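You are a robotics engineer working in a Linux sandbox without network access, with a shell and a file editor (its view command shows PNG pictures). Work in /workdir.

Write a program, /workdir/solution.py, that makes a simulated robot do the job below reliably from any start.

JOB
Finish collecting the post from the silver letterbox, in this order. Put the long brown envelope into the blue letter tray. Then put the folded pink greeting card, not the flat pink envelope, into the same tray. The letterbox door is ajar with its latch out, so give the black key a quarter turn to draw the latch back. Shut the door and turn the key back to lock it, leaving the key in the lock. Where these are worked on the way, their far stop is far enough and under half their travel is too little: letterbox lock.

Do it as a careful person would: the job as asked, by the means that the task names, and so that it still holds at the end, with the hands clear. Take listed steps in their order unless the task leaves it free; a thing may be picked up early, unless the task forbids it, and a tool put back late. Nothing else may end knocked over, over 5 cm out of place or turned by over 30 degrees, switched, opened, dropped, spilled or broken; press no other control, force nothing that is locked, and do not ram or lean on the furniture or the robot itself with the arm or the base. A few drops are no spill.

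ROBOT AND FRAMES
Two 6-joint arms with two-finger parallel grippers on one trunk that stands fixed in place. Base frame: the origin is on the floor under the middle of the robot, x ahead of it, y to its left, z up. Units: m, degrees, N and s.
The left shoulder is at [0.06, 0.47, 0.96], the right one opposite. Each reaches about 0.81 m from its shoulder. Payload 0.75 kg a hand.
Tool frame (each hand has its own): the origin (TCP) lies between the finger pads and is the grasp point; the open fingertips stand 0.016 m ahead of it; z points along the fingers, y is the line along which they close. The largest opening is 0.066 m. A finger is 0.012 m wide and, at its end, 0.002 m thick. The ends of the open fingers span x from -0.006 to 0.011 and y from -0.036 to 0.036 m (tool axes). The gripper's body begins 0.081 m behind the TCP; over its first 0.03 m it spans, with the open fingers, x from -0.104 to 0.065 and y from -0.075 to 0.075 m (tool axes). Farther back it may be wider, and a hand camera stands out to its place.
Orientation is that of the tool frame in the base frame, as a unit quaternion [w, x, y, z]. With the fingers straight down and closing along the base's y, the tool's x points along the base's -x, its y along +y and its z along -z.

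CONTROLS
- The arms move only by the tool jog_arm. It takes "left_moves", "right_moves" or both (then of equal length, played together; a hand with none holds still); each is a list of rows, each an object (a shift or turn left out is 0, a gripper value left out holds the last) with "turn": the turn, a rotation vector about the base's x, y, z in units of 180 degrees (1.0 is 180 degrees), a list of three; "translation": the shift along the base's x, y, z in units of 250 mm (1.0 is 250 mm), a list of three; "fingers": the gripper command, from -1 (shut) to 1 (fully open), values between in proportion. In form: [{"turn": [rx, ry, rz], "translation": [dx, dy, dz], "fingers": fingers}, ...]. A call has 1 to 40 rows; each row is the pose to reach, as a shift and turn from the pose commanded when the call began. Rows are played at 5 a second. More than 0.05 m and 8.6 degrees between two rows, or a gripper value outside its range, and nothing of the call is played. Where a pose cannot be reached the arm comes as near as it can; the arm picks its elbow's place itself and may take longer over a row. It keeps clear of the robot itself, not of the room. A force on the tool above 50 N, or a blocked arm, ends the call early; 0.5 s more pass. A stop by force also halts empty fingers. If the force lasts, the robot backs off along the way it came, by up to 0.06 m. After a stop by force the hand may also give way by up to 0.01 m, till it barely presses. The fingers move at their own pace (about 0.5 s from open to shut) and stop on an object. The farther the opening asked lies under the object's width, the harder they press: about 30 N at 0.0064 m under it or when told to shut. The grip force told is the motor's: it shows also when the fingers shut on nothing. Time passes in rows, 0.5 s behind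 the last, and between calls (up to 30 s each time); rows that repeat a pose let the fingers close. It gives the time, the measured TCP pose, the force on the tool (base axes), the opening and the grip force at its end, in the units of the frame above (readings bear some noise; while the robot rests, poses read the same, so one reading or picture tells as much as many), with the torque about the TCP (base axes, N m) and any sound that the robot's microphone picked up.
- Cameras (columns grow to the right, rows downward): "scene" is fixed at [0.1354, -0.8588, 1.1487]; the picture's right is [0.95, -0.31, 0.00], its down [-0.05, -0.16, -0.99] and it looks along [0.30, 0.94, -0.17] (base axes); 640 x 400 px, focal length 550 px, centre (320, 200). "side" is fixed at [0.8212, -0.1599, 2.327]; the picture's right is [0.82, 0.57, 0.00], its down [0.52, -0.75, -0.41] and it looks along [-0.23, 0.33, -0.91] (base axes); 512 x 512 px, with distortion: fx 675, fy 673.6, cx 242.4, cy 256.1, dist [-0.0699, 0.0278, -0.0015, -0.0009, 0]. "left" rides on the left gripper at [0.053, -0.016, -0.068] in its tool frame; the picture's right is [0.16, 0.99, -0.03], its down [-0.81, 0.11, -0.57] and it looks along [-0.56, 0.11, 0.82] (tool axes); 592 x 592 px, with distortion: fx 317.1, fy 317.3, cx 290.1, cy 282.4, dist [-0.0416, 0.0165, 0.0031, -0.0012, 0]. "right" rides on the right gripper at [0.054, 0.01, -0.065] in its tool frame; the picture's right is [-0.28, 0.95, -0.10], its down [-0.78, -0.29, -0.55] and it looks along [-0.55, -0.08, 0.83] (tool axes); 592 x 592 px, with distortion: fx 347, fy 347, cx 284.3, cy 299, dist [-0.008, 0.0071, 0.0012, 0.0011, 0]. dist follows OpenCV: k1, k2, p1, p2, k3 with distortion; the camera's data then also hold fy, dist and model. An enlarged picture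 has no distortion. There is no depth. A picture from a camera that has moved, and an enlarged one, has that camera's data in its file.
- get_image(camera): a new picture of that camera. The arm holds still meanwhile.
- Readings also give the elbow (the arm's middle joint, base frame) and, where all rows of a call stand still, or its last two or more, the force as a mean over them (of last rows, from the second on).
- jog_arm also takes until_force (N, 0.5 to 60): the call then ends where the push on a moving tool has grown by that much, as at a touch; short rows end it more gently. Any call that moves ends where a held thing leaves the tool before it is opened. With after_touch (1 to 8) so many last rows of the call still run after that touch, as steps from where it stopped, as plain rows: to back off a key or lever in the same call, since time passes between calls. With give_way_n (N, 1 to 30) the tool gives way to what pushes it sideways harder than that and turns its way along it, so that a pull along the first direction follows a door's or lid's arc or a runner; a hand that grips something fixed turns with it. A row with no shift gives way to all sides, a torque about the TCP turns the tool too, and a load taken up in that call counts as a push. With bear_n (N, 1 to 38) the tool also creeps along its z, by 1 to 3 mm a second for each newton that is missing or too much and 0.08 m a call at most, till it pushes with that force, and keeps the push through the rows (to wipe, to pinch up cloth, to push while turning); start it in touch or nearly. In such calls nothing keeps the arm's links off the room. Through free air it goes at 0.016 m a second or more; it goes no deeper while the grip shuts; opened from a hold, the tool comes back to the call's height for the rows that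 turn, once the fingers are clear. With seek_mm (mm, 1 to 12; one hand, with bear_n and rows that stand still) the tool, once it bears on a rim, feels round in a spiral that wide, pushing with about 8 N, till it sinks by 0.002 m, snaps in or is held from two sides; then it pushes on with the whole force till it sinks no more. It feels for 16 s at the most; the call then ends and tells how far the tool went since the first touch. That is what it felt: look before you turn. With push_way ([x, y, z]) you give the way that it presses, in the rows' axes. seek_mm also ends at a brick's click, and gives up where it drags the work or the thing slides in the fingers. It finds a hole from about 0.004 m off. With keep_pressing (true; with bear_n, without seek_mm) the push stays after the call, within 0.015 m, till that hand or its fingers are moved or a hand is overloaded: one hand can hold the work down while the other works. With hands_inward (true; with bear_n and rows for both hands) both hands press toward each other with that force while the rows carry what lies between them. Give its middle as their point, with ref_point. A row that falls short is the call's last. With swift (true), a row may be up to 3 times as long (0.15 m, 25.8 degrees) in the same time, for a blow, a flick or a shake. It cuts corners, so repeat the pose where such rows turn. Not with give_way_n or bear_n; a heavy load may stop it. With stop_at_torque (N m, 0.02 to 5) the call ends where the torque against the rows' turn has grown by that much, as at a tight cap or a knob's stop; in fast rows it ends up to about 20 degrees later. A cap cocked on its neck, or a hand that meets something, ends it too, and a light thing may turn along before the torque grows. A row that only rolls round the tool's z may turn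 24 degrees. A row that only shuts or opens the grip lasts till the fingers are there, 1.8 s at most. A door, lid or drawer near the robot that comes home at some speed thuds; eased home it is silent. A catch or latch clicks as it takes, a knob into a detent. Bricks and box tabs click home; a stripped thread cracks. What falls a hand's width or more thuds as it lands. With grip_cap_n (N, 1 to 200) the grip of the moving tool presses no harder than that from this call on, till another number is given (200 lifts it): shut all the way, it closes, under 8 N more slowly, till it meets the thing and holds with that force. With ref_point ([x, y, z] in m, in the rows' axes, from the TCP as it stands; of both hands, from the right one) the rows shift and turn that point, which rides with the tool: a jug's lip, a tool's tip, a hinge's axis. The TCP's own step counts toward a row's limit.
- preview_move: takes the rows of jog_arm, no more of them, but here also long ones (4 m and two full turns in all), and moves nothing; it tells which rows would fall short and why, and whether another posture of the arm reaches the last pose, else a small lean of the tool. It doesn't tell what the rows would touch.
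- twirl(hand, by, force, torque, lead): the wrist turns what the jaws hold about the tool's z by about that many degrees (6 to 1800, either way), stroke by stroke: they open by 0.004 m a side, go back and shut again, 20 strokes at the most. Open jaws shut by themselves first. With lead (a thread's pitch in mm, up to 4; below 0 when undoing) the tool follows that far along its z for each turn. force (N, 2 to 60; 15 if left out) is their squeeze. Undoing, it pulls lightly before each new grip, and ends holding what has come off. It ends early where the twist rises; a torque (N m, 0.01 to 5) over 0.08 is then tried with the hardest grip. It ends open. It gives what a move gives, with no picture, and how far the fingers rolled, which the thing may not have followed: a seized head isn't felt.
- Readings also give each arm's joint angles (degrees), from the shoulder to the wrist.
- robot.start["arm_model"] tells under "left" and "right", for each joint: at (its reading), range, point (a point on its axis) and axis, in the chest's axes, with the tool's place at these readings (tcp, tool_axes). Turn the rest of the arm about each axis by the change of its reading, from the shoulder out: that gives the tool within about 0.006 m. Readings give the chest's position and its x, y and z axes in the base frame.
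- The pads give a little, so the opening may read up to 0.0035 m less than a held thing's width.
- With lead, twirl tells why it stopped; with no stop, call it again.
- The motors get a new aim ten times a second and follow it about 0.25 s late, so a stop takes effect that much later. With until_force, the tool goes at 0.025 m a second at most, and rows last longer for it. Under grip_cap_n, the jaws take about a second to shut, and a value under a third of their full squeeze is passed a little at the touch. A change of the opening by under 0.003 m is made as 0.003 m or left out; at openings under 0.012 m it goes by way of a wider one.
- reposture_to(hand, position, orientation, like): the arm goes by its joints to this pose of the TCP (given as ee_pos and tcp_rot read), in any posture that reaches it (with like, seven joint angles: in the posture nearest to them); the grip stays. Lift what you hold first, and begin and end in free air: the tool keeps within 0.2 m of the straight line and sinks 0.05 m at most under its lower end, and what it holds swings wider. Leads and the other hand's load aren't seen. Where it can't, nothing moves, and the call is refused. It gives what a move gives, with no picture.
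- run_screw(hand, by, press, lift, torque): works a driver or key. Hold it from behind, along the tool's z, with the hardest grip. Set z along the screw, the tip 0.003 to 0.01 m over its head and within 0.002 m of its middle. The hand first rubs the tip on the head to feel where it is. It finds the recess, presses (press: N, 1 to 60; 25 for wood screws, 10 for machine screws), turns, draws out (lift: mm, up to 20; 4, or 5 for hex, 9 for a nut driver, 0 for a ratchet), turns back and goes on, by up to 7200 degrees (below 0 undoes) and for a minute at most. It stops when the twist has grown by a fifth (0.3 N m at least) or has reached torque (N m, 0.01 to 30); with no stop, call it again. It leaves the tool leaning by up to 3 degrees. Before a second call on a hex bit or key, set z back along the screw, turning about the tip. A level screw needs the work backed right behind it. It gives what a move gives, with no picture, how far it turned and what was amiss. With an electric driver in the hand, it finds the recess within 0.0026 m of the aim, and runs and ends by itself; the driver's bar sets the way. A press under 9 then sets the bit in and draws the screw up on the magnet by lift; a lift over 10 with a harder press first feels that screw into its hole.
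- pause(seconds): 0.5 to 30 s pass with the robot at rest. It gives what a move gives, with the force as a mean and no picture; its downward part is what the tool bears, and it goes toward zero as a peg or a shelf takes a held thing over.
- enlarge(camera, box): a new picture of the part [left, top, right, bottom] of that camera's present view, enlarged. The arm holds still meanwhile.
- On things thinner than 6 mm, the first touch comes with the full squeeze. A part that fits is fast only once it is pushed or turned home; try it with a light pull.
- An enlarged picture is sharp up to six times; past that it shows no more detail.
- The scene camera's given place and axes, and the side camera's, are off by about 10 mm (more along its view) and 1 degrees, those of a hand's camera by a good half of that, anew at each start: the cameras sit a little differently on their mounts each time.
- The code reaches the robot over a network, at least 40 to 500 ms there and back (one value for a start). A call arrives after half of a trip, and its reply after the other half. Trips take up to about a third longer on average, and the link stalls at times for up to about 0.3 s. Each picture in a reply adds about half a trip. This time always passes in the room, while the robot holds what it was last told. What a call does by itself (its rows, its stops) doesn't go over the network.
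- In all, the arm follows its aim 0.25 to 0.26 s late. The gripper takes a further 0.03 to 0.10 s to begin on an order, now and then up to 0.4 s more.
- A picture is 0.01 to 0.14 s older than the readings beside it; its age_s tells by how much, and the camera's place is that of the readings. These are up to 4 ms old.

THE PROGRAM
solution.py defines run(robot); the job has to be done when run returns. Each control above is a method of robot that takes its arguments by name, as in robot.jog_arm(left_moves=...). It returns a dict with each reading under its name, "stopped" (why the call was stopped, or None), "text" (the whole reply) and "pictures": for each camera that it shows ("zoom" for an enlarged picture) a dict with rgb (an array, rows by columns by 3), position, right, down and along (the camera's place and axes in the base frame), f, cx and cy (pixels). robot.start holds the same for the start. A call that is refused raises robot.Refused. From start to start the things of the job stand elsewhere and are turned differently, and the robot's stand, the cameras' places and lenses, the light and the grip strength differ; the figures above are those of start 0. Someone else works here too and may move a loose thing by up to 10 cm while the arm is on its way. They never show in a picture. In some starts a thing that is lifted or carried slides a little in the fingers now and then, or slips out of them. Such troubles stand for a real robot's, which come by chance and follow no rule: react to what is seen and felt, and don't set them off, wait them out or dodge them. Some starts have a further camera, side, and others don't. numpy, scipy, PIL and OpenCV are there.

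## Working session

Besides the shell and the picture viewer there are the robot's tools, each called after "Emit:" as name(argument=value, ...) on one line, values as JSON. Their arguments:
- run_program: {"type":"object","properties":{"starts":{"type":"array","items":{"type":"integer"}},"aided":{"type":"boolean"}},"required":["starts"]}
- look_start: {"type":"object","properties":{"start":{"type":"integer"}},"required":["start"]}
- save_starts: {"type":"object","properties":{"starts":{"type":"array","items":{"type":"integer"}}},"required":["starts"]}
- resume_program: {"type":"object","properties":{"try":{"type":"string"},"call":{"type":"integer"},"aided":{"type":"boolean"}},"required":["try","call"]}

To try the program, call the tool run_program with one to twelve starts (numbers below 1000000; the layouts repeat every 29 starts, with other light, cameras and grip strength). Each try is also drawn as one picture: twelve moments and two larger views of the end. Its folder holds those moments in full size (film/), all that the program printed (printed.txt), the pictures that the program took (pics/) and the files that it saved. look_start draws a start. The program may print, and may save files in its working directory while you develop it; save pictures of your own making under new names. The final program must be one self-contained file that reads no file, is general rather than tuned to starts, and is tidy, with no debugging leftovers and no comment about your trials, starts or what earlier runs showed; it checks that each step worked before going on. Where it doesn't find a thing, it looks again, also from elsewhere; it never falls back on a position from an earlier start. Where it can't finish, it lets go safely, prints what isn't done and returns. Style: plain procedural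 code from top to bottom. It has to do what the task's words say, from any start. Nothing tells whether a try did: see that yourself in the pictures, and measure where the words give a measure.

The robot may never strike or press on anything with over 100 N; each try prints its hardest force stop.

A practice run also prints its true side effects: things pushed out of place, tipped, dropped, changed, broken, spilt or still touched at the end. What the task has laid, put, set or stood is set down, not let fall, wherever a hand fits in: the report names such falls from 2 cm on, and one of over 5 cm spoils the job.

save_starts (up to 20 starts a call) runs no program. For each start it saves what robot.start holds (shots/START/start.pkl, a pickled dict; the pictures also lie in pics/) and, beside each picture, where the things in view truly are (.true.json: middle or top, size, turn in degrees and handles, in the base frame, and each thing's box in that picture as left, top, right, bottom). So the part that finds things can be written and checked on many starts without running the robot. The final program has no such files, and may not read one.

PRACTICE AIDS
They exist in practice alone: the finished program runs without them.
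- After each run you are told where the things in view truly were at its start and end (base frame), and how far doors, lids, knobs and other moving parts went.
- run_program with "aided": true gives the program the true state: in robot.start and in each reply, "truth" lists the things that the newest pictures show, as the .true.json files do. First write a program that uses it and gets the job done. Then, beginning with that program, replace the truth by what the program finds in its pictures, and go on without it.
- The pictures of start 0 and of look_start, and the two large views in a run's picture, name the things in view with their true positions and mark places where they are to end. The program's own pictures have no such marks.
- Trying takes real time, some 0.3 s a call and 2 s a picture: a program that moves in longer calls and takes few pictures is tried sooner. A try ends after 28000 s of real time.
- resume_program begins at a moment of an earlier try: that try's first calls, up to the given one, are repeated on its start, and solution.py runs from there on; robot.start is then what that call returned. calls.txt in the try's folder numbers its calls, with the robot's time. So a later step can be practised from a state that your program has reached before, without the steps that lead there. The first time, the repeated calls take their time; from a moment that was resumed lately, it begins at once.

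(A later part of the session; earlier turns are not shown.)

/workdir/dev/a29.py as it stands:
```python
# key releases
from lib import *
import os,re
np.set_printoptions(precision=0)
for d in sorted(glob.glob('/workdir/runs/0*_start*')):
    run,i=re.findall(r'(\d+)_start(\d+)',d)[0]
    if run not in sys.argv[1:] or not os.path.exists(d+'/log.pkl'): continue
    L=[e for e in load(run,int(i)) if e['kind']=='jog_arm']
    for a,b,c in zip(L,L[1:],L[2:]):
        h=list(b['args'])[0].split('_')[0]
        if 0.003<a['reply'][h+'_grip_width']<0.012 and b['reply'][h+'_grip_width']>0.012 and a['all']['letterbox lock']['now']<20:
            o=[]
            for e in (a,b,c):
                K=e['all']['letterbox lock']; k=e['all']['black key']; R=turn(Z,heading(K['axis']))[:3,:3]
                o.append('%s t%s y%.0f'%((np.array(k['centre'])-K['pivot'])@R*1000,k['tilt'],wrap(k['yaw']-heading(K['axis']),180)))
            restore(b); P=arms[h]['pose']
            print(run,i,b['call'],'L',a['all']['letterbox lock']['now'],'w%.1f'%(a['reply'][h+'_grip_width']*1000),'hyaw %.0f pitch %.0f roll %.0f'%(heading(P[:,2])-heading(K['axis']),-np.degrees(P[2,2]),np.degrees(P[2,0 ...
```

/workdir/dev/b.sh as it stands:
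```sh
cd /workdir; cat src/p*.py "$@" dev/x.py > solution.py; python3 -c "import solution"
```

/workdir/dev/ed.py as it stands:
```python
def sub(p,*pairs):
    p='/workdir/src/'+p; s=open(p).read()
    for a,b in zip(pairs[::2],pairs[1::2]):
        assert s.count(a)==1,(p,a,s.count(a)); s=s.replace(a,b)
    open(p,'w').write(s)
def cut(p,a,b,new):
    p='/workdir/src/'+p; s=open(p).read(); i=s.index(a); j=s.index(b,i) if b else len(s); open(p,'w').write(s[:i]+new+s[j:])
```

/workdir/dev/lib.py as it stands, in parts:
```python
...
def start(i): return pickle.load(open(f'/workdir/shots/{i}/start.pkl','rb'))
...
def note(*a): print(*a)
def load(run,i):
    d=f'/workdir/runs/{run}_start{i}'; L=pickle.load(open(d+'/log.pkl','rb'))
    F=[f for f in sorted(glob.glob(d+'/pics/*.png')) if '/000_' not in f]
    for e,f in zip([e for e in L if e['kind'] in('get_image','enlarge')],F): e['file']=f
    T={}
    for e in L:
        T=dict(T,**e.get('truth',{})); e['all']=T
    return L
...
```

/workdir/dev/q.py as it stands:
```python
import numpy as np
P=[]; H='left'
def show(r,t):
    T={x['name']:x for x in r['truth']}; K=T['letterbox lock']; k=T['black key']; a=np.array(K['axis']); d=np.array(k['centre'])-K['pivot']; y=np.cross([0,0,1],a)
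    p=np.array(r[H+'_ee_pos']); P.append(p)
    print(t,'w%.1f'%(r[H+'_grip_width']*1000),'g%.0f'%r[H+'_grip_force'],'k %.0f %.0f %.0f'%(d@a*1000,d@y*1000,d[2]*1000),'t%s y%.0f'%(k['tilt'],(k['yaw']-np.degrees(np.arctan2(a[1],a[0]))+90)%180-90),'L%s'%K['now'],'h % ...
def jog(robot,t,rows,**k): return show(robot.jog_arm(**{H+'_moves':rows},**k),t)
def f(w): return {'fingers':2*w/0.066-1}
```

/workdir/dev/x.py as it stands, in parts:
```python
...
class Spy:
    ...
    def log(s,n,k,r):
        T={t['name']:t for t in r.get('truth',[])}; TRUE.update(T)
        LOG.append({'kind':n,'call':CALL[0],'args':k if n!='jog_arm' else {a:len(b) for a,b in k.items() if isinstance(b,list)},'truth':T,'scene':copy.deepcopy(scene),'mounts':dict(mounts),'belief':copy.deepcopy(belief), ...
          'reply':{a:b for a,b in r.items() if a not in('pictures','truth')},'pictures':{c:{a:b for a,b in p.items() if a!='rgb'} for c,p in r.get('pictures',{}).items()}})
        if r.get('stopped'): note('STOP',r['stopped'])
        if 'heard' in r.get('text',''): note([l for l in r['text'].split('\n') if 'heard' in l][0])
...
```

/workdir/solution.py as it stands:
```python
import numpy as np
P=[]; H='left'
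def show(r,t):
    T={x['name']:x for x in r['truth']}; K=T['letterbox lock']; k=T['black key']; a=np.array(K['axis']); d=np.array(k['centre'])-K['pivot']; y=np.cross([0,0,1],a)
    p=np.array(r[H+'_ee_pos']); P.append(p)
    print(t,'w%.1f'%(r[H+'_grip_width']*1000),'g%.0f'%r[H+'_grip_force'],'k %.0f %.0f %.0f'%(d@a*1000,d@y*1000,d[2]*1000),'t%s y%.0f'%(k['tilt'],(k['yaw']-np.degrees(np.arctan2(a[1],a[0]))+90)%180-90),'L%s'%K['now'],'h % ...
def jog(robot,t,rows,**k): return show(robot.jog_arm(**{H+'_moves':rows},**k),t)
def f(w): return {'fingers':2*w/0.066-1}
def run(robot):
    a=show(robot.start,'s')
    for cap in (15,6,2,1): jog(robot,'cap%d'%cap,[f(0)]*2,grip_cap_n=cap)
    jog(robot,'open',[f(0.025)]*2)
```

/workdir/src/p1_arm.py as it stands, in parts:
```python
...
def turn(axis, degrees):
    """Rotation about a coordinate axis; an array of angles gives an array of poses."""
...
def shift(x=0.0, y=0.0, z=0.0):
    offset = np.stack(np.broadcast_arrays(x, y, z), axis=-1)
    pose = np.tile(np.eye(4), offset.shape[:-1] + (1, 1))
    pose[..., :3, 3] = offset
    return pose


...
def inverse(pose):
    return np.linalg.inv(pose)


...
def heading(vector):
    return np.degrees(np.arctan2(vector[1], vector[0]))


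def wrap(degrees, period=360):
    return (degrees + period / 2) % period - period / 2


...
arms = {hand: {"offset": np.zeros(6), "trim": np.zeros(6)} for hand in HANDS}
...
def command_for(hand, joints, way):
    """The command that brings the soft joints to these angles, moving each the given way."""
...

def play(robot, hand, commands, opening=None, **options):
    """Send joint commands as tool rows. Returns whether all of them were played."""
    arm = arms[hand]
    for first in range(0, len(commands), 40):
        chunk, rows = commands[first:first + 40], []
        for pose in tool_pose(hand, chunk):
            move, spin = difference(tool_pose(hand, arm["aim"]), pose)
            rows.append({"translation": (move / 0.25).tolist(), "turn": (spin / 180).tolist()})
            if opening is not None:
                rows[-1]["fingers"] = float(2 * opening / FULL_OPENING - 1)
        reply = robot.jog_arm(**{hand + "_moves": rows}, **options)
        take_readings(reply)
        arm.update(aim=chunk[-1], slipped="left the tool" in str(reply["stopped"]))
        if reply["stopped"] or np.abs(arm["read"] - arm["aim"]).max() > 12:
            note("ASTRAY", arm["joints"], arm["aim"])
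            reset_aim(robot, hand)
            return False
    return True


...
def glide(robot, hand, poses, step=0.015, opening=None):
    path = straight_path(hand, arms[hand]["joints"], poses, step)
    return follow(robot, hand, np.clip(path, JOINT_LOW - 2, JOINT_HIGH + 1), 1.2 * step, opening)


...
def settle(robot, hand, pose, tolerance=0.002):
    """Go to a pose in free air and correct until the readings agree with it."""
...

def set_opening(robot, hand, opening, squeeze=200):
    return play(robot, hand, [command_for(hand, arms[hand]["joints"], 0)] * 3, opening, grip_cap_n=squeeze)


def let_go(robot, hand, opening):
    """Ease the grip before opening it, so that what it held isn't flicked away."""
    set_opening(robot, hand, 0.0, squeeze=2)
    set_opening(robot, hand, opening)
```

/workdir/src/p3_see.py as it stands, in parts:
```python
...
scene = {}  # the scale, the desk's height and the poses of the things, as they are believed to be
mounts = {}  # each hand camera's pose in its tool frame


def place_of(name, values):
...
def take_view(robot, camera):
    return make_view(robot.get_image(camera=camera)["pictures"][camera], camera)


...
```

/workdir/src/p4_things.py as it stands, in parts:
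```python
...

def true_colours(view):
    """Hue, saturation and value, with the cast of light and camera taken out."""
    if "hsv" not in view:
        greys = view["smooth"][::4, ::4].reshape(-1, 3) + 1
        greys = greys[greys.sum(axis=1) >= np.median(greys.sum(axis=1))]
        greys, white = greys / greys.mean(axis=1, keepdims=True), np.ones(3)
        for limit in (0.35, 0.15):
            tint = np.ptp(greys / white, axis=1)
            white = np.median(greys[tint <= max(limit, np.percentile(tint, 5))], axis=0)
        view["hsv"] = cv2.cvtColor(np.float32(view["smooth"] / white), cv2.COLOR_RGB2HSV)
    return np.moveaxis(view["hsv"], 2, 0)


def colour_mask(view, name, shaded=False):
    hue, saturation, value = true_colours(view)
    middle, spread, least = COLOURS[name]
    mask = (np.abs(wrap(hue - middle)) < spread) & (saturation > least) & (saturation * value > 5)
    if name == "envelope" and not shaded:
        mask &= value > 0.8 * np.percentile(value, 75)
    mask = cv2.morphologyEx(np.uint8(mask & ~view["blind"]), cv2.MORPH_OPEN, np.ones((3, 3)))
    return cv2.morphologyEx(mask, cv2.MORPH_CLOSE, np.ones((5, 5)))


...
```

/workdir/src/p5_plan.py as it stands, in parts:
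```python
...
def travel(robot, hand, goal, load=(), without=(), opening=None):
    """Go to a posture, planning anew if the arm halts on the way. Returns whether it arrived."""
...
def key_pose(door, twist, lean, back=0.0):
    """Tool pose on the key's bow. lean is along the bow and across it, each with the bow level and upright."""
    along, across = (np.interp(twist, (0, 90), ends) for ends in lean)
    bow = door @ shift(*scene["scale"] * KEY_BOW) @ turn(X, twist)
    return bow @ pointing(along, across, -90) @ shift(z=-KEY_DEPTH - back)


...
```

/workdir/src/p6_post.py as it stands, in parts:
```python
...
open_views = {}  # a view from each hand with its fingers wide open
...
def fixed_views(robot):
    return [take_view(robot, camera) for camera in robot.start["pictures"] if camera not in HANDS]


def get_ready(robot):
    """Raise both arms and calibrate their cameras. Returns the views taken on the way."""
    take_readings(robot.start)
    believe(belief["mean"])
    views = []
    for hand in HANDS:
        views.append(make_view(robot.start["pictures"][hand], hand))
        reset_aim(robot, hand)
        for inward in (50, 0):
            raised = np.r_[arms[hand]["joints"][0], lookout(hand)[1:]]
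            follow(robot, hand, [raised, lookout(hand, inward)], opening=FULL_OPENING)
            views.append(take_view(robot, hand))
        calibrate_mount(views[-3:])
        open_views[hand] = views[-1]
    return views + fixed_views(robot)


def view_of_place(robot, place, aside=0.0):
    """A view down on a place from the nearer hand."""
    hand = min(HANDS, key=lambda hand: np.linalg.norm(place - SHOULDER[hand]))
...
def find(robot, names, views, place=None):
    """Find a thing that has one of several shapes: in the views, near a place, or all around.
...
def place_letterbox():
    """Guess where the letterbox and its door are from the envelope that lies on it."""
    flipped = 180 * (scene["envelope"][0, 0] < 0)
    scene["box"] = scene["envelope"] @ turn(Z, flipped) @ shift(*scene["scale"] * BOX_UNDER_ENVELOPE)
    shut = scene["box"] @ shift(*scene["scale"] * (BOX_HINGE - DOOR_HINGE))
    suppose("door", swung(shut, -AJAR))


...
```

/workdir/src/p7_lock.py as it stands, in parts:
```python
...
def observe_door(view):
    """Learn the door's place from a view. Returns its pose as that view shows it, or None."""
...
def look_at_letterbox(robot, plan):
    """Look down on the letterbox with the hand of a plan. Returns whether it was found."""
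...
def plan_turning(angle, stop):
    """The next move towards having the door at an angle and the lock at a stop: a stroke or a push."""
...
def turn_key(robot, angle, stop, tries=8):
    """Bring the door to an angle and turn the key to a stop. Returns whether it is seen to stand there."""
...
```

```bash
cd /workdir && python3 - <<'E'
import sys; sys.path.insert(0,'dev')
from ed import *
cut('p4_things.py','def true_colours','def colour_mask','''def calibrate_colours(views):
    """Find a camera's colour cast from what is bright and nearly grey, leaving out the beige floor."""
    greys = np.vstack([view["smooth"][::4, ::4].reshape(-1, 3) + 1 for view in views])
    greys = greys[greys.sum(axis=1) >= np.median(greys.sum(axis=1))]
    greys /= greys.mean(axis=1, keepdims=True)
    tint = np.ptp(greys, axis=1)
    greys = greys[tint <= max(0.35, np.percentile(tint, 20))]
    warmth = greys[:, 0] - greys[:, 2]
    casts[views[0]["camera"]] = np.median(greys[warmth < np.percentile(warmth, 15) + 0.14], axis=0)


def true_colours(view):
    """Hue, saturation and value, with the cast of light and camera taken out."""
    return np.moveaxis(cv2.cvtColor(np.float32(view["smooth"] / casts[view["camera"]]), cv2.COLOR_RGB2HSV), 2, 0)


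''')
sub('p3_see.py','''mounts = {}  # each hand camera's pose in its tool frame
''','''mounts = {}  # each hand camera's pose in its tool frame
casts = {}  # the colour in which each camera shows white
''')
sub('p6_post.py','''        open_views[hand] = views[-1]
    return views + fixed_views(robot)
''','''        open_views[hand] = views[-1]
    views += fixed_views(robot)
    for camera in robot.start["pictures"]:
        calibrate_colours([view for view in views if view["camera"] == camera])
    return views
''')
s=open('dev/x.py').read().replace("'mounts':dict(mounts),","'mounts':dict(mounts),'casts':dict(casts),'key':dict(key),"); open('dev/x.py','w').write(s)
s=open('dev/lib.py').read().replace("    T={}\n    for e in L:","""    if 'casts' not in L[0]:
        for c in L[0]['pictures']:
            G=sorted(glob.glob(d+f'/pics/*_{c}.png'))[:3 if c in HANDS else 2]
            calibrate_colours([{'camera':c,'smooth':cv2.GaussianBlur(np.float32(cv2.imread(g)[...,::-1]),(0,0),0.9)} for g in G])
    else: casts.update([e for e in L if 'casts' in e][-1]['casts'])
    T={}
    for e in L:"""); open('dev/lib.py','w').write(s)
E
cat > dev/a32.py <<'E'
from lib import *
import re
for d in sorted(glob.glob('runs/029_*'))+sorted(glob.glob('runs/024_*'))[:6]:
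    casts.clear(); r,i=re.findall(r'(\d+)_start(\d+)',d)[0]; load(r,i); print(d,{c:'%d/%d'%(100*(w[0]-w[2]),100*(w[1]-1)) for c,w in casts.items()})
E
python3 dev/a32.py
cat > dev/e15.py <<'E'

def koff():
    K=TRUE['letterbox lock']; k=TRUE['black key']; R=turn(Z,heading(K['axis']))[:3,:3]
    d=(np.array(k['centre'])-K['pivot'])@R*1000
    return d,k['tilt'],wrap(k['yaw']-heading(K['axis']),180)
def ks():
    d,t,y=koff(); return '%.0f,%.0f,%.0f t%s y%.0f'%(*d,t,y)
def run(robot):
    views=get_ready(robot); find(robot,['envelope'],views); place_letterbox(); find(robot,['card'],views); find(robot,['tray'],views); place_letterbox()
    turn_key(robot,12,LATCH_IN); turn_key(robot,-1.5,LATCH_OUT,tries=1)
    rng=np.random.default_rng(int(scene['desk']*1e6))
    plan=plan_turning(0,LATCH_OUT); hand=plan['hand']; al=plan['lean'][0][0]
    look_at_letterbox(robot,plan); travel(robot,hand,plan['joints'][0])
    fails=0
    for n in range(26):
        depth,across,dz,dx,tw,soft,yaw=[int(rng.choice(o)) for o in ((-4,0,3),(0,6,-4),(-2,0,2),(-1,2),(-5,0,5),(0,1),(-10,0,10))]
        lean=((al+yaw,al+yaw),(across,0))
        settle(robot,hand,key_pose(scene['door'],0,lean,KEY_READY),0.003); door=observe_door(take_view(robot,hand))
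        if door is None: break
        d,t,y=koff()
        if d[0]<-5:
            lean=((al,al),(0,0)); o=[ks()]
            R=scene['scale']*BOW_RADIUS+0.006
            at=door@shift(-0.002)@turn(Z,y)@turn(Y,-t)@shift(0.002+(d[0]+2)/1000)
            edge=inverse(door)@at@shift(*scene['scale']*KEY_BOW)@shift(-0.005)
            off=edge[:3,3]-scene['scale']*KEY_BOW+[0.005,0,0]
            set_opening(robot,hand,0.0)
            settle(robot,hand,key_pose(door@shift(*off),50,lean,R+0.004),0.001); o.append(ks())
            for p in (off*[0.6,0.3,0.3],off*[0.3,0,0],[0.001,0,0]):
                glide(robot,hand,key_pose(door@shift(*p),50,lean,R),0.002); o.append(ks())
            glide(robot,hand,key_pose(door,50,lean,KEY_READY),0.006); o.append(ks()); set_opening(robot,hand,FULL_OPENING)
            note('PUSH',' | '.join(o)); fails+=koff()[0][0]<-5
            if fails>4: break
            continue
        set_opening(robot,hand,0.035)
        settle(robot,hand,key_pose(door,0,lean,-depth/1000),0.001); set_opening(robot,hand,0.0)
        door=door@shift(dx/1000,0,dz/1000)
        glide(robot,hand,[key_pose(door,a,lean,-depth/1000) for a in (-20,tw)],0.004); a=ks()
        if soft: let_go(robot,hand,0.025)
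        else: set_opening(robot,hand,0.025)
        b=ks()
        glide(robot,hand,arms[hand]['pose']@shift(z=-KEY_READY),0.008); set_opening(robot,hand,FULL_OPENING)
        note('EXP',depth,across,dz,dx,tw,soft,yaw,'|',a,'|',b,'KICK'*int(koff()[0][0]<-5))
E
sh dev/b.sh dev/e15.py
```

```text
runs/029_start119 {'scene': '-11/0', 'right': '0/0', 'left': '-9/-2', 'side': '-24/0'}
runs/029_start122 {'scene': '-5/0', 'right': '-4/-2', 'left': '-4/-1', 'side': '-14/0'}
runs/029_start127 {'scene': '-20/0', 'right': '-5/-2', 'left': '-12/4', 'side': '0/-2'}
runs/029_start144 {'scene': '-9/0', 'right': '0/-3', 'left': '-1/-4', 'side': '-15/0'}
runs/029_start205 {'scene': '-10/5', 'right': '-6/-1', 'left': '-12/-4', 'side': '0/3'}
runs/029_start206 {'scene': '1/-1', 'right': '-17/0', 'left': '-16/0', 'side': '-12/1'}
runs/024_start1013 {'scene': '-16/-3', 'right': '-14/0', 'left': '-13/-4', 'side': '2/-4'}
runs/024_start1020 {'scene': '-1/1', 'right': '-3/-3', 'left': '-2/0', 'side': '-6/0'}
runs/024_start118 {'scene': '3/-1', 'right': '1/0', 'left': '-3/0', 'side': '-13/3'}
runs/024_start119 {'scene': '-11/0', 'right': '0/0', 'left': '-9/-2', 'side': '-24/0'}
runs/024_start122 {'scene': '-5/0', 'right': '-4/-2', 'left': '-4/-1', 'side': '-14/0'}
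runs/024_start126 {'scene': '-5/0', 'right': '-4/3', 'left': '6/0', 'side': '-4/0'}
```

Emit:
run_program(starts=[122,205,126], aided=true)

```text
start 122: the program ran to its end; ended at 240 s after 144 calls; force stops 0; side effects: none; picture: runs/031_start122/film.png
truly, at the start (base frame, m): brown envelope middle [0.506, -0.494, 0.988], turned -141.0 degrees; in tray middle [0.652, -0.117, 0.734], turned 48.0 degrees; greeting card middle [0.263, -0.233, 0.775], turned -168.0 degrees; letterbox lock middle [0.372, -0.462, 0.842], turned to 0.0 degrees (shut 0.0, open 90.0); letterbox door middle [0.433, -0.439, 0.837], turned to 25.0 degrees (shut 0.0, open 112.0); black key middle [0.376, -0.445, 0.842], turned -76.0 degrees; letterbox middle [0.477, -0.505, 0.845], turned -141.0 degrees
truly, at the end (base frame, m): brown envelope middle [0.528, -0.52, 0.988], turned -134.0 degrees; in tray middle [0.652, -0.117, 0.734], turned 48.0 degrees; greeting card middle [0.263, -0.233, 0.775], turned -168.0 degrees; letterbox lock middle [0.426, -0.557, 0.842], turned to 0.1 degrees (shut 0.0, open 90.0); letterbox door middle [0.466, -0.504, 0.837], turned to 0.0 degrees (shut 0.0, open 112.0); black key middle [0.417, -0.536, 0.841], turned -48.0 degrees; letterbox middle [0.497, -0.534, 0.845], turned -133.0 degrees; rubber stamp middle [0.505, -0.705, 0.74], turned -142.0 degrees; ink pad middle [0.161, -0.735, 0.71], turned -170.0 degrees; desk calendar middle [0.701, -0.558, 0.765], turned 23.0 degrees
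truly, parts that move: letterbox lock turns from 0 (shut) to 90 (open) degrees: 0 at the start, 0 to 90 on the way, 0.1 at the end; letterbox door turns from 0 (shut) to 112 (open) degrees: 25 at the start, -0 to 25 on the way, 0 at the end

start 205: the program ran to its end; ended at 241 s after 130 calls; force stops 0; side effects: none; picture: runs/031_start205/film.png
truly, at the start (base frame, m): brown envelope middle [0.435, 0.487, 0.975], turned -48.0 degrees; in tray middle [0.148, 0.662, 0.725], turned 143.0 degrees; greeting card middle [0.309, 0.054, 0.765], turned -91.0 degrees; letterbox lock middle [0.408, 0.354, 0.831], turned to 0.0 degrees (shut 0.0, open 90.0); letterbox door middle [0.383, 0.413, 0.826], turned to 25.0 degrees (shut 0.0, open 112.0); black key middle [0.391, 0.357, 0.831], turned 17.0 degrees; letterbox middle [0.446, 0.459, 0.834], turned -48.0 degrees
truly, at the end (base frame, m): brown envelope middle [0.433, 0.504, 0.975], turned -29.0 degrees; in tray middle [0.148, 0.662, 0.725], turned 143.0 degrees; greeting card middle [0.309, 0.054, 0.765], turned -91.0 degrees; letterbox lock middle [0.492, 0.419, 0.831], turned to 0.1 degrees (shut 0.0, open 90.0); letterbox door middle [0.433, 0.444, 0.826], turned to 0.0 degrees (shut 0.0, open 112.0); black key middle [0.475, 0.405, 0.83], turned 56.0 degrees; letterbox middle [0.454, 0.482, 0.834], turned -29.0 degrees; rubber stamp middle [0.627, 0.307, 0.731], turned -67.0 degrees; ink pad middle [0.682, 0.112, 0.701], turned -59.0 degrees
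truly, parts that move: letterbox lock turns from 0 (shut) to 90 (open) degrees: 0 at the start, 0 to 90 on the way, 0.1 at the end; letterbox door turns from 0 (shut) to 112 (open) degrees: 25 at the start, -0 to 25 on the way, 0 at the end

start 126: the program ran to its end; ended at 523 s after 338 calls; force stops 0; side effects: none; picture: runs/031_start126/film.png
truly, at the start (base frame, m): brown envelope middle [0.483, 0.452, 0.94], turned -50.0 degrees; in tray middle [0.161, 0.649, 0.7], turned 159.0 degrees; greeting card middle [0.267, 0.201, 0.738], turned -93.0 degrees; letterbox lock middle [0.454, 0.326, 0.802], turned to 0.0 degrees (shut 0.0, open 90.0); letterbox door middle [0.431, 0.384, 0.797], turned to 25.0 degrees (shut 0.0, open 112.0); black key middle [0.438, 0.329, 0.801], turned 15.0 degrees; letterbox middle [0.493, 0.426, 0.805], turned -50.0 degrees
truly, at the end (base frame, m): brown envelope middle [0.483, 0.47, 0.94], turned -37.0 degrees; in tray middle [0.161, 0.649, 0.7], turned 159.0 degrees; greeting card middle [0.243, 0.211, 0.738], turned -102.0 degrees; letterbox lock middle [0.528, 0.386, 0.802], turned to 0.0 degrees (shut 0.0, open 90.0); letterbox door middle [0.474, 0.416, 0.797], turned to 0.0 degrees (shut 0.0, open 112.0); black key middle [0.513, 0.376, 0.801], turned 56.0 degrees; letterbox middle [0.498, 0.45, 0.805], turned -35.0 degrees; ink pad middle [0.671, 0.126, 0.677], turned -104.0 degrees; rubber stamp middle [0.765, 0.436, 0.706], turned 2.0 degrees
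truly, parts that move: letterbox lock turns from 0 (shut) to 90 (open) degrees: 0 at the start, 0 to 90 on the way, 0 at the end; letterbox door turns from 0 (shut) to 112 (open) degrees: 25 at the start, -0 to 25 on the way, 0 at the end
```

```bash
cd /workdir && for s in 122 205 126; do echo == $s; grep -E "EXP|PUSH|STOP" runs/031_start$s/notes.txt; done; python3 dev/a29.py 031 | head -8
```

```text
== 122
92 PUSH -12,1,-1 t5 y-6 | -12,1,-1 t5 y-6 | -9,1,-1 t2 y-6 | -8,1,-1 t3 y-5 | -9,2,-1 t3 y-6 | -9,1,-1 t3 y-5
111 PUSH -9,1,-1 t3 y-5 | -9,1,-1 t3 y-5 | -9,1,0 t1 y-5 | -8,0,0 t0 y-5 | -8,2,0 t1 y-5 | -8,2,-1 t3 y-5
122 PUSH -8,2,-1 t3 y-5 | -8,2,-1 t3 y-5 | -8,0,-1 t3 y-5 | -9,1,-1 t2 y-5 | -7,1,0 t1 y-5 | -9,1,-1 t3 y-4
134 PUSH -9,1,-1 t3 y-4 | -9,1,-1 t3 y-4 | -8,0,-1 t3 y-5 | -9,1,-1 t2 y-6 | -8,1,0 t2 y-5 | -8,1,-1 t3 y-5
143 PUSH -8,1,-1 t3 y-5 | -8,1,-1 t3 y-5 | -7,1,-1 t2 y-5 | -8,1,0 t0 y-5 | -8,1,0 t2 y-5 | -8,1,-1 t3 y-5
== 205
84 EXP -4 -4 -2 2 -5 1 -10 | -2,-1,0 t6 y-0 | -12,-1,-1 t5 y6 KICK
93 PUSH -12,-2,-1 t5 y11 | -12,-2,-1 t5 y11 | -11,-2,0 t2 y8 | -8,-1,0 t1 y3 | -9,-0,-1 t3 y-1 | -9,-1,-1 t3 y-1
103 PUSH -9,-1,-1 t3 y-1 | -9,-1,-1 t3 y-1 | -9,-0,-1 t3 y-3 | -8,1,-1 t2 y-4 | -8,2,0 t2 y-5 | -9,1,-1 t3 y-5
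112 PUSH -9,1,-1 t3 y-5 | -9,1,-1 t3 y-5 | -8,2,0 t2 y-5 | -9,0,-1 t3 y-5 | -8,1,0 t1 y-5 | -8,1,-1 t3 y-5
121 PUSH -8,1,-1 t3 y-5 | -8,1,-1 t3 y-5 | -9,0,0 t1 y-1 | -8,1,0 t2 y-4 | -9,1,0 t2 y-5 | -9,1,-1 t3 y-5
130 PUSH -9,1,-1 t3 y-5 | -9,1,-1 t3 y-5 | -8,1,0 t2 y-4 | -8,-0,0 t2 y-5 | -8,2,0 t1 y-5 | -8,2,-1 t3 y-5
== 126
81 EXP -4 -4 -2 2 0 1 10 | -1,0,-1 t3 y-3 | -1,0,-1 t2 y-3 
91 EXP 0 6 0 -1 -5 1 10 | -1,0,0 t7 y-3 | -11,2,-1 t5 y-7 KICK
101 PUSH -12,2,-2 t6 y-10 | -12,2,-2 t6 y-10 | -8,1,0 t1 y-4 | -6,0,0 t2 y-2 | -4,1,0 t2 y-4 | -4,2,-1 t2 y-4
113 EXP -4 0 0 2 0 1 0 | -4,0,-1 t1 y-3 | -12,1,-1 t5 y-4 KICK
124 PUSH -12,2,-2 t6 y-11 | -12,2,-2 t6 y-11 | -9,1,-1 t2 y-6 | -7,0,0 t2 y-4 | -6,2,-1 t3 y-5 | -8,1,-1 t3 y-5
140 PUSH -8,1,-1 t3 y-5 | -8,1,-1 t3 y-5 | -6,1,-1 t2 y-2 | -5,1,-1 t3 y-3 | -5,1,-1 t3 y-4 | -6,0,-1 t3 y-4
149 PUSH -6,0,-1 t3 y-4 | -6,0,-1 t3 y-4 | -4,0,0 t1 y-2 | -4,0,-1 t2 y0 | -2,1,0 t2 y-2 | -3,0,-1 t2 y-3
159 EXP -4 0 0 2 -5 1 -10 | -3,0,0 t5 y-2 | -13,2,-2 t6 y-10 KICK
169 PUSH -13,2,-2 t6 y-10 | -13,2,-2 t6 y-10 | -9,1,-1 t3 y-6 | -6,0,-1 t2 y-4 | -5,1,-1 t2 y-3 | -5,1,-1 t3 y-3
178 EXP 0 6 -2 2 -5 0 0 | -6,1,0 t6 y-4 | -6,1,-1 t3 y-0 KICK
187 PUSH -6,1,-1 t3 y-0 | -6,1,-1 t3 y-0 | -5,-0,0 t1 y1 | -5,-0,-1 t3 y1 | -3,0,-1 t2 y1 | -4,-0,-1 t2 y1
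197 EXP 3 6 -2 -1 0 0 0 | -4,-0,0 t3 y-2 | -6,-0,-1 t3 y-2 KICK
206 PUSH -13,3,-2 t6 y-13 | -13,3,-2 t6 y-13 | -10,2,-1 t3 y-7 | -6,1,0 t2 y-3 | -3,0,-1 t2 y-2 | -3,1,-1 t2 y-2
215 EXP 0 6 2 2 5 0 10 | -4,0,0 t4 y-2 | -4,0,-1 t2 y-3 
226 EXP 0 6 2 2 -5 1 -10 | -4,1,0 t4 y-4 | -4,-0,-1 t2 y0 
236 EXP 3 0 2 -1 -5 1 0 | -4,-0,0 t4 y0 | -4,-0,-1 t2 y0 
247 EXP -4 6 0 2 5 0 -10 | -4,-0,0 t5 y-0 | -4,-0,-1 t2 y-0 
257 EXP 0 0 -2 -1 5 0 -10 | -4,-0,0 t5 y-0 | -4,-0,-1 t2 y-0 
268 EXP 3 -4 -2 2 0 0 -10 | -4,-0,-1 t3 y-0 | -4,-0,-1 t2 y-0 
278 EXP 3 0 -2 -1 5 0 10 | -5,0,0 t5 y-1 | -5,0,-1 t2 y-1 
288 EXP 0 0 -2 -1 0 0 -10 | -4,-0,-1 t1 y0 | -4,-1,-1 t2 y0 
297 EXP 0 -4 2 -1 5 0 -10 | -4,-0,0 t5 y2 | -4,-0,-1 t2 y2 
307 EXP -4 -4 0 2 0 0 -10 | -4,1,0 t2 y1 | -4,-0,-1 t2 y1 
318 EXP -4 6 -2 -1 5 1 10 | -4,-1,0 t4 y0 | -4,-1,-1 t2 y0 
328 EXP 3 6 0 2 -5 0 -10 | -4,-0,0 t5 y-1 | -4,1,-1 t2 y1 
338 EXP -4 0 2 -1 5 0 10 | -4,-1,0 t5 y1 | -4,-1,-1 t2 y1 
031 122 76 L 0.0 w5.2 hyaw -19 pitch 0 roll -0 [-4.  0.  0.] t1 y0 | [-10.   2.  -1.] t4 y-5 | [-12.   1.  -1.] t5 y-6
031 126 79 L 0.0 w4.8 hyaw 22 pitch -4 roll 1 [-1.  0. -1.] t3 y-3 | [-1.  0. -1.] t2 y-3 | [-1.  0. -1.] t2 y-3
031 126 89 L -0.0 w5.4 hyaw 22 pitch 7 roll 5 [-1.  0.  0.] t6 y-3 | [-11.   2.  -1.] t5 y-7 | [-12.   2.  -2.] t6 y-11
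031 126 111 L 0.0 w4.8 hyaw 12 pitch -0 roll 0 [-4.  0. -1.] t1 y-3 | [-12.   1.  -1.] t5 y-4 | [-12.   2.  -2.] t6 y-11
031 126 157 L -0.0 w4.8 hyaw 2 pitch -0 roll 5 [-3.  0.  0.] t5 y-2 | [-13.   2.  -2.] t6 y-10 | [-13.   2.  -2.] t6 y-10
031 126 176 L -0.0 w4.2 hyaw 11 pitch 6 roll 5 [-6.  1.  0.] t6 y-4 | [-6.  1. -1.] t3 y-0 | [-6.  1. -1.] t3 y-0
031 126 195 L -0.0 w4.2 hyaw 11 pitch 5 roll 0 [-4. -0.  0.] t3 y-2 | [-6. -0. -1.] t3 y-2 | [-13.   3.  -2.] t6 y-13
031 126 213 L 0.0 w4.2 hyaw 22 pitch 3 roll -4 [-4.  0.  0.] t4 y-2 | [-4.  0. -1.] t2 y-3 | [-4.  0. -1.] t2 y-3
```

```bash
cd /workdir; cat dev/q.py - > solution.py <<'E'
def run(robot):
    a=show(robot.start,'s')
    for w in (0.0033,0.0066,0.0066,0.0099,0.0132,0.025): jog(robot,'o%.1f'%(w*1000),[f(w)]*2)
E
```

```text
(no output)
```

Emit:
resume_program(try="029_start205", call=106, aided=true)

```text
start 205: the program ran to its end; ended at 267 s after 6 calls; force stops 0; side effects: the hand isn't clear of letterbox door; picture: runs/032_start205/film.png
truly, at the start (base frame, m): brown envelope middle [0.435, 0.487, 0.975], turned -48.0 degrees; in tray middle [0.148, 0.662, 0.725], turned 143.0 degrees; greeting card middle [0.309, 0.054, 0.765], turned -91.0 degrees; letterbox lock middle [0.408, 0.354, 0.831], turned to 0.0 degrees (shut 0.0, open 90.0); letterbox door middle [0.383, 0.413, 0.826], turned to 25.0 degrees (shut 0.0, open 112.0); black key middle [0.391, 0.357, 0.831], turned 17.0 degrees; letterbox middle [0.446, 0.459, 0.834], turned -48.0 degrees
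truly, at the end (base frame, m): brown envelope middle [0.147, 0.602, 0.698], turned -129.0 degrees; in tray middle [0.148, 0.662, 0.725], turned 143.0 degrees; greeting card middle [0.226, 0.701, 0.725], turned -119.0 degrees; letterbox lock middle [0.464, 0.392, 0.831], turned to 0.0 degrees (shut 0.0, open 90.0); letterbox door middle [0.411, 0.428, 0.826], turned to 0.0 degrees (shut 0.0, open 112.0); black key middle [0.449, 0.385, 0.831], turned 53.0 degrees; letterbox middle [0.438, 0.461, 0.834], turned -40.0 degrees; rubber stamp middle [0.627, 0.307, 0.731], turned -67.0 degrees; ink pad middle [0.682, 0.112, 0.701], turned -59.0 degrees
truly, parts that move: letterbox lock turns from 0 (shut) to 90 (open) degrees: 0 at the start, 0 to 0 on the way, 0 at the end; letterbox door turns from 0 (shut) to 112 (open) degrees: 25 at the start, 0 to 25 on the way, 0 at the end
s w4.4 g31 k -2 -1 1 t4 y2 L0.0 h 0.0 0.0 0.0 | o3.3 w5.1 g8 k -2 -1 1 t3 y2 L0.0 h -0.1 -0.1 -0.1 | o6.6 w6.5 g0 k -2 -1 0 t2 y3 L0.0 h -0.2 -0.3 0.1 | o6.6 w6.5 g1 k -2 -1 0 t2 y3 L0.0 h -0.2 -0.3 0.1 | o9.9 w9.0 g0 k -2 -1 0 t0 y3 L0.0 h -0.2 -0.7 0.0 | o13.2 w12.9 g0 k -2 -1 0 t2 y3 L0.0 h -0.2 -0.7 0.0 | o25.0 w25.0 g0 k -2 -1 0 t2 y3 L0.0 h -0.2 -0.7 0.0 |
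```

```bash
cd /workdir; python3 - <<'E'
import sys; sys.path.insert(0,'dev')
from ed import *
cut('p1_arm.py','def set_opening',None,'''def set_opening(robot, hand, opening):
    return play(robot, hand, [command_for(hand, arms[hand]["joints"], 0)] * 3, opening)


def let_go(robot, hand, opening):
    """Open the fingers little by little, so that what they held comes to rest gently."""
    for gap in (0.0033, 0.0066, 0.0099, 0.0132, opening):
        set_opening(robot, hand, gap)
''')
sub('p1_arm.py','def play(robot, hand, commands, opening=None, **options):','def play(robot, hand, commands, opening=None):','rows}, **options)','rows})')
E
sed -i 's/(-5,0,5),(0,1),/(-5,0,5),(1,1),/; s/range(26)/range(14)/; s/fails>4/fails>0/' dev/e15.py; sh dev/b.sh dev/e15.py
```

```text
(no output)
```

Emit:
run_program(starts=[122,205,126,119], aided=true)

```text
start 122: the program ran to its end; ended at 224 s after 119 calls; force stops 0; side effects: none; picture: runs/033_start122/film.png
truly, at the start (base frame, m): brown envelope middle [0.506, -0.494, 0.988], turned -141.0 degrees; in tray middle [0.652, -0.117, 0.734], turned 48.0 degrees; greeting card middle [0.263, -0.233, 0.775], turned -168.0 degrees; letterbox lock middle [0.372, -0.462, 0.842], turned to 0.0 degrees (shut 0.0, open 90.0); letterbox door middle [0.433, -0.439, 0.837], turned to 25.0 degrees (shut 0.0, open 112.0); black key middle [0.376, -0.445, 0.842], turned -76.0 degrees; letterbox middle [0.477, -0.505, 0.845], turned -141.0 degrees
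truly, at the end (base frame, m): brown envelope middle [0.516, -0.513, 0.988], turned -145.0 degrees; in tray middle [0.652, -0.117, 0.734], turned 48.0 degrees; greeting card middle [0.262, -0.233, 0.775], turned -169.0 degrees; letterbox lock middle [0.408, -0.523, 0.842], turned to 1.7 degrees (shut 0.0, open 90.0); letterbox door middle [0.457, -0.479, 0.837], turned to 0.1 degrees (shut 0.0, open 112.0); black key middle [0.405, -0.505, 0.842], turned -53.0 degrees; letterbox middle [0.482, -0.514, 0.845], turned -144.0 degrees; rubber stamp middle [0.505, -0.705, 0.74], turned -142.0 degrees; ink pad middle [0.161, -0.735, 0.71], turned -170.0 degrees; desk calendar middle [0.701, -0.558, 0.765], turned 23.0 degrees
truly, parts that move: letterbox lock turns from 0 (shut) to 90 (open) degrees: 0 at the start, 0 to 90 on the way, 1.7 at the end; letterbox door turns from 0 (shut) to 112 (open) degrees: 25 at the start, -0 to 25 on the way, 0.1 at the end

start 205: the program ran to its end; ended at 188 s after 88 calls; force stops 0; side effects: none; picture: runs/033_start205/film.png
truly, at the start (base frame, m): brown envelope middle [0.435, 0.487, 0.975], turned -48.0 degrees; in tray middle [0.148, 0.662, 0.725], turned 143.0 degrees; greeting card middle [0.309, 0.054, 0.765], turned -91.0 degrees; letterbox lock middle [0.408, 0.354, 0.831], turned to 0.0 degrees (shut 0.0, open 90.0); letterbox door middle [0.383, 0.413, 0.826], turned to 25.0 degrees (shut 0.0, open 112.0); black key middle [0.391, 0.357, 0.831], turned 17.0 degrees; letterbox middle [0.446, 0.459, 0.834], turned -48.0 degrees
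truly, at the end (base frame, m): brown envelope middle [0.438, 0.49, 0.975], turned -45.0 degrees; in tray middle [0.148, 0.662, 0.725], turned 143.0 degrees; greeting card middle [0.309, 0.054, 0.765], turned -91.0 degrees; letterbox lock middle [0.47, 0.393, 0.831], turned to 0.2 degrees (shut 0.0, open 90.0); letterbox door middle [0.42, 0.434, 0.826], turned to 0.0 degrees (shut 0.0, open 112.0); black key middle [0.449, 0.384, 0.83], turned 40.0 degrees; letterbox middle [0.45, 0.464, 0.834], turned -45.0 degrees; rubber stamp middle [0.627, 0.307, 0.731], turned -67.0 degrees; ink pad middle [0.682, 0.112, 0.701], turned -59.0 degrees
truly, parts that move: letterbox lock turns from 0 (shut) to 90 (open) degrees: 0 at the start, 0 to 90 on the way, 0.2 at the end; letterbox door turns from 0 (shut) to 112 (open) degrees: 25 at the start, -0 to 25 on the way, 0 at the end

start 126: the program ran to its end; ended at 151 s after 79 calls; force stops 0; side effects: greeting card is still touched; picture: runs/033_start126/film.png
truly, at the start (base frame, m): brown envelope middle [0.483, 0.452, 0.94], turned -50.0 degrees; in tray middle [0.161, 0.649, 0.7], turned 159.0 degrees; greeting card middle [0.267, 0.201, 0.738], turned -93.0 degrees; letterbox lock middle [0.454, 0.326, 0.802], turned to 0.0 degrees (shut 0.0, open 90.0); letterbox door middle [0.431, 0.384, 0.797], turned to 25.0 degrees (shut 0.0, open 112.0); black key middle [0.438, 0.329, 0.801], turned 15.0 degrees; letterbox middle [0.493, 0.426, 0.805], turned -50.0 degrees
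truly, at the end (base frame, m): brown envelope middle [0.493, 0.461, 0.94], turned -42.0 degrees; in tray middle [0.161, 0.649, 0.7], turned 159.0 degrees; greeting card middle [0.264, 0.201, 0.74], turned -94.0 degrees; letterbox lock middle [0.518, 0.356, 0.802], turned to 0.0 degrees (shut 0.0, open 90.0); letterbox door middle [0.472, 0.398, 0.797], turned to 6.2 degrees (shut 0.0, open 112.0); black key middle [0.497, 0.346, 0.801], turned 47.0 degrees; letterbox middle [0.506, 0.435, 0.805], turned -42.0 degrees; ink pad middle [0.671, 0.126, 0.677], turned -104.0 degrees; rubber stamp middle [0.765, 0.436, 0.706], turned 2.0 degrees
truly, parts that move: letterbox lock turns from 0 (shut) to 90 (open) degrees: 0 at the start, 0 to 0.1 on the way, 0 at the end; letterbox door turns from 0 (shut) to 112 (open) degrees: 25 at the start, 6.2 to 25 on the way, 6.2 at the end

start 119: the program ran to its end; ended at 316 s after 128 calls; force stops 0; side effects: none; picture: runs/033_start119/film.png
truly, at the start (base frame, m): brown envelope middle [0.361, 0.642, 1.054], turned -41.0 degrees; in tray middle [0.08, 0.86, 0.785], turned 129.0 degrees; greeting card middle [0.459, 0.184, 0.828], turned -38.0 degrees; letterbox lock middle [0.353, 0.496, 0.899], turned to 0.0 degrees (shut 0.0, open 90.0); letterbox door middle [0.318, 0.556, 0.894], turned to 25.0 degrees (shut 0.0, open 112.0); black key middle [0.335, 0.496, 0.899], turned 24.0 degrees; letterbox middle [0.378, 0.614, 0.902], turned -41.0 degrees
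truly, at the end (base frame, m): brown envelope middle [0.461, 0.813, 0.752], turned -17.0 degrees; in tray middle [0.08, 0.86, 0.785], turned 129.0 degrees; greeting card middle [0.459, 0.184, 0.828], turned -38.0 degrees; letterbox lock middle [0.4, 0.489, 0.899], turned to 0.8 degrees (shut 0.0, open 90.0); letterbox door middle [0.342, 0.527, 0.894], turned to 6.2 degrees (shut 0.0, open 112.0); black key middle [0.377, 0.476, 0.898], turned 46.0 degrees; letterbox middle [0.373, 0.573, 0.902], turned -33.0 degrees; ink pad middle [0.665, 0.294, 0.759], turned -49.0 degrees; rubber stamp middle [0.686, 0.608, 0.792], turned 9.0 degrees
truly, parts that move: letterbox lock turns from 0 (shut) to 90 (open) degrees: 0 at the start, 0 to 0.8 on the way, 0.8 at the end; letterbox door turns from 0 (shut) to 112 (open) degrees: 25 at the start, 6.2 to 25.3 on the way, 6.2 at the end
```

```bash
cd /workdir && for s in 122 205 126 119; do echo == $s; grep -E "EXP|PUSH|STOP" runs/033_start$s/notes.txt; done
```

```text
== 122
104 EXP 0 6 -2 -1 5 1 -10 | -3,-0,0 t7 y-1 | -2,0,0 t2 y2 
117 EXP -4 0 -2 -1 5 1 -10 | -3,1,0 t6 y1 | -3,1,0 t3 y1 
== 205
88 PUSH -13,-0,-2 t6 y1 | -13,-0,-2 t6 y1 | -9,-1,-1 t3 y-0 | -9,1,0 t2 y-2 | -8,1,0 t2 y-5 | -8,1,-1 t3 y-5
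== 126
42 EXP 0 6 2 -1 -5 1 0 | -2,1,0 t6 y-3 | -2,0,-1 t2 y-2 
57 EXP 0 6 -2 2 -5 1 0 | -2,1,0 t7 y-3 | -2,1,-1 t2 y-2 
70 EXP -4 0 -2 2 -5 1 10 | -3,-0,0 t4 y-2 | -10,-1,-1 t4 y5 KICK
79 PUSH -10,-1,-1 t4 y5 | -10,-1,-1 t4 y5 | -10,-1,0 t4 y4 | -10,-1,0 t5 y1 | -10,-1,0 t4 y2 | -11,-1,-1 t4 y6
== 119
128 PUSH -12,1,-1 t5 y-5 | -12,1,-1 t5 y-5 | -12,1,-1 t4 y-4 | -12,2,0 t1 y-3 | -10,1,0 t2 y-3 | -10,2,-1 t4 y-4
```

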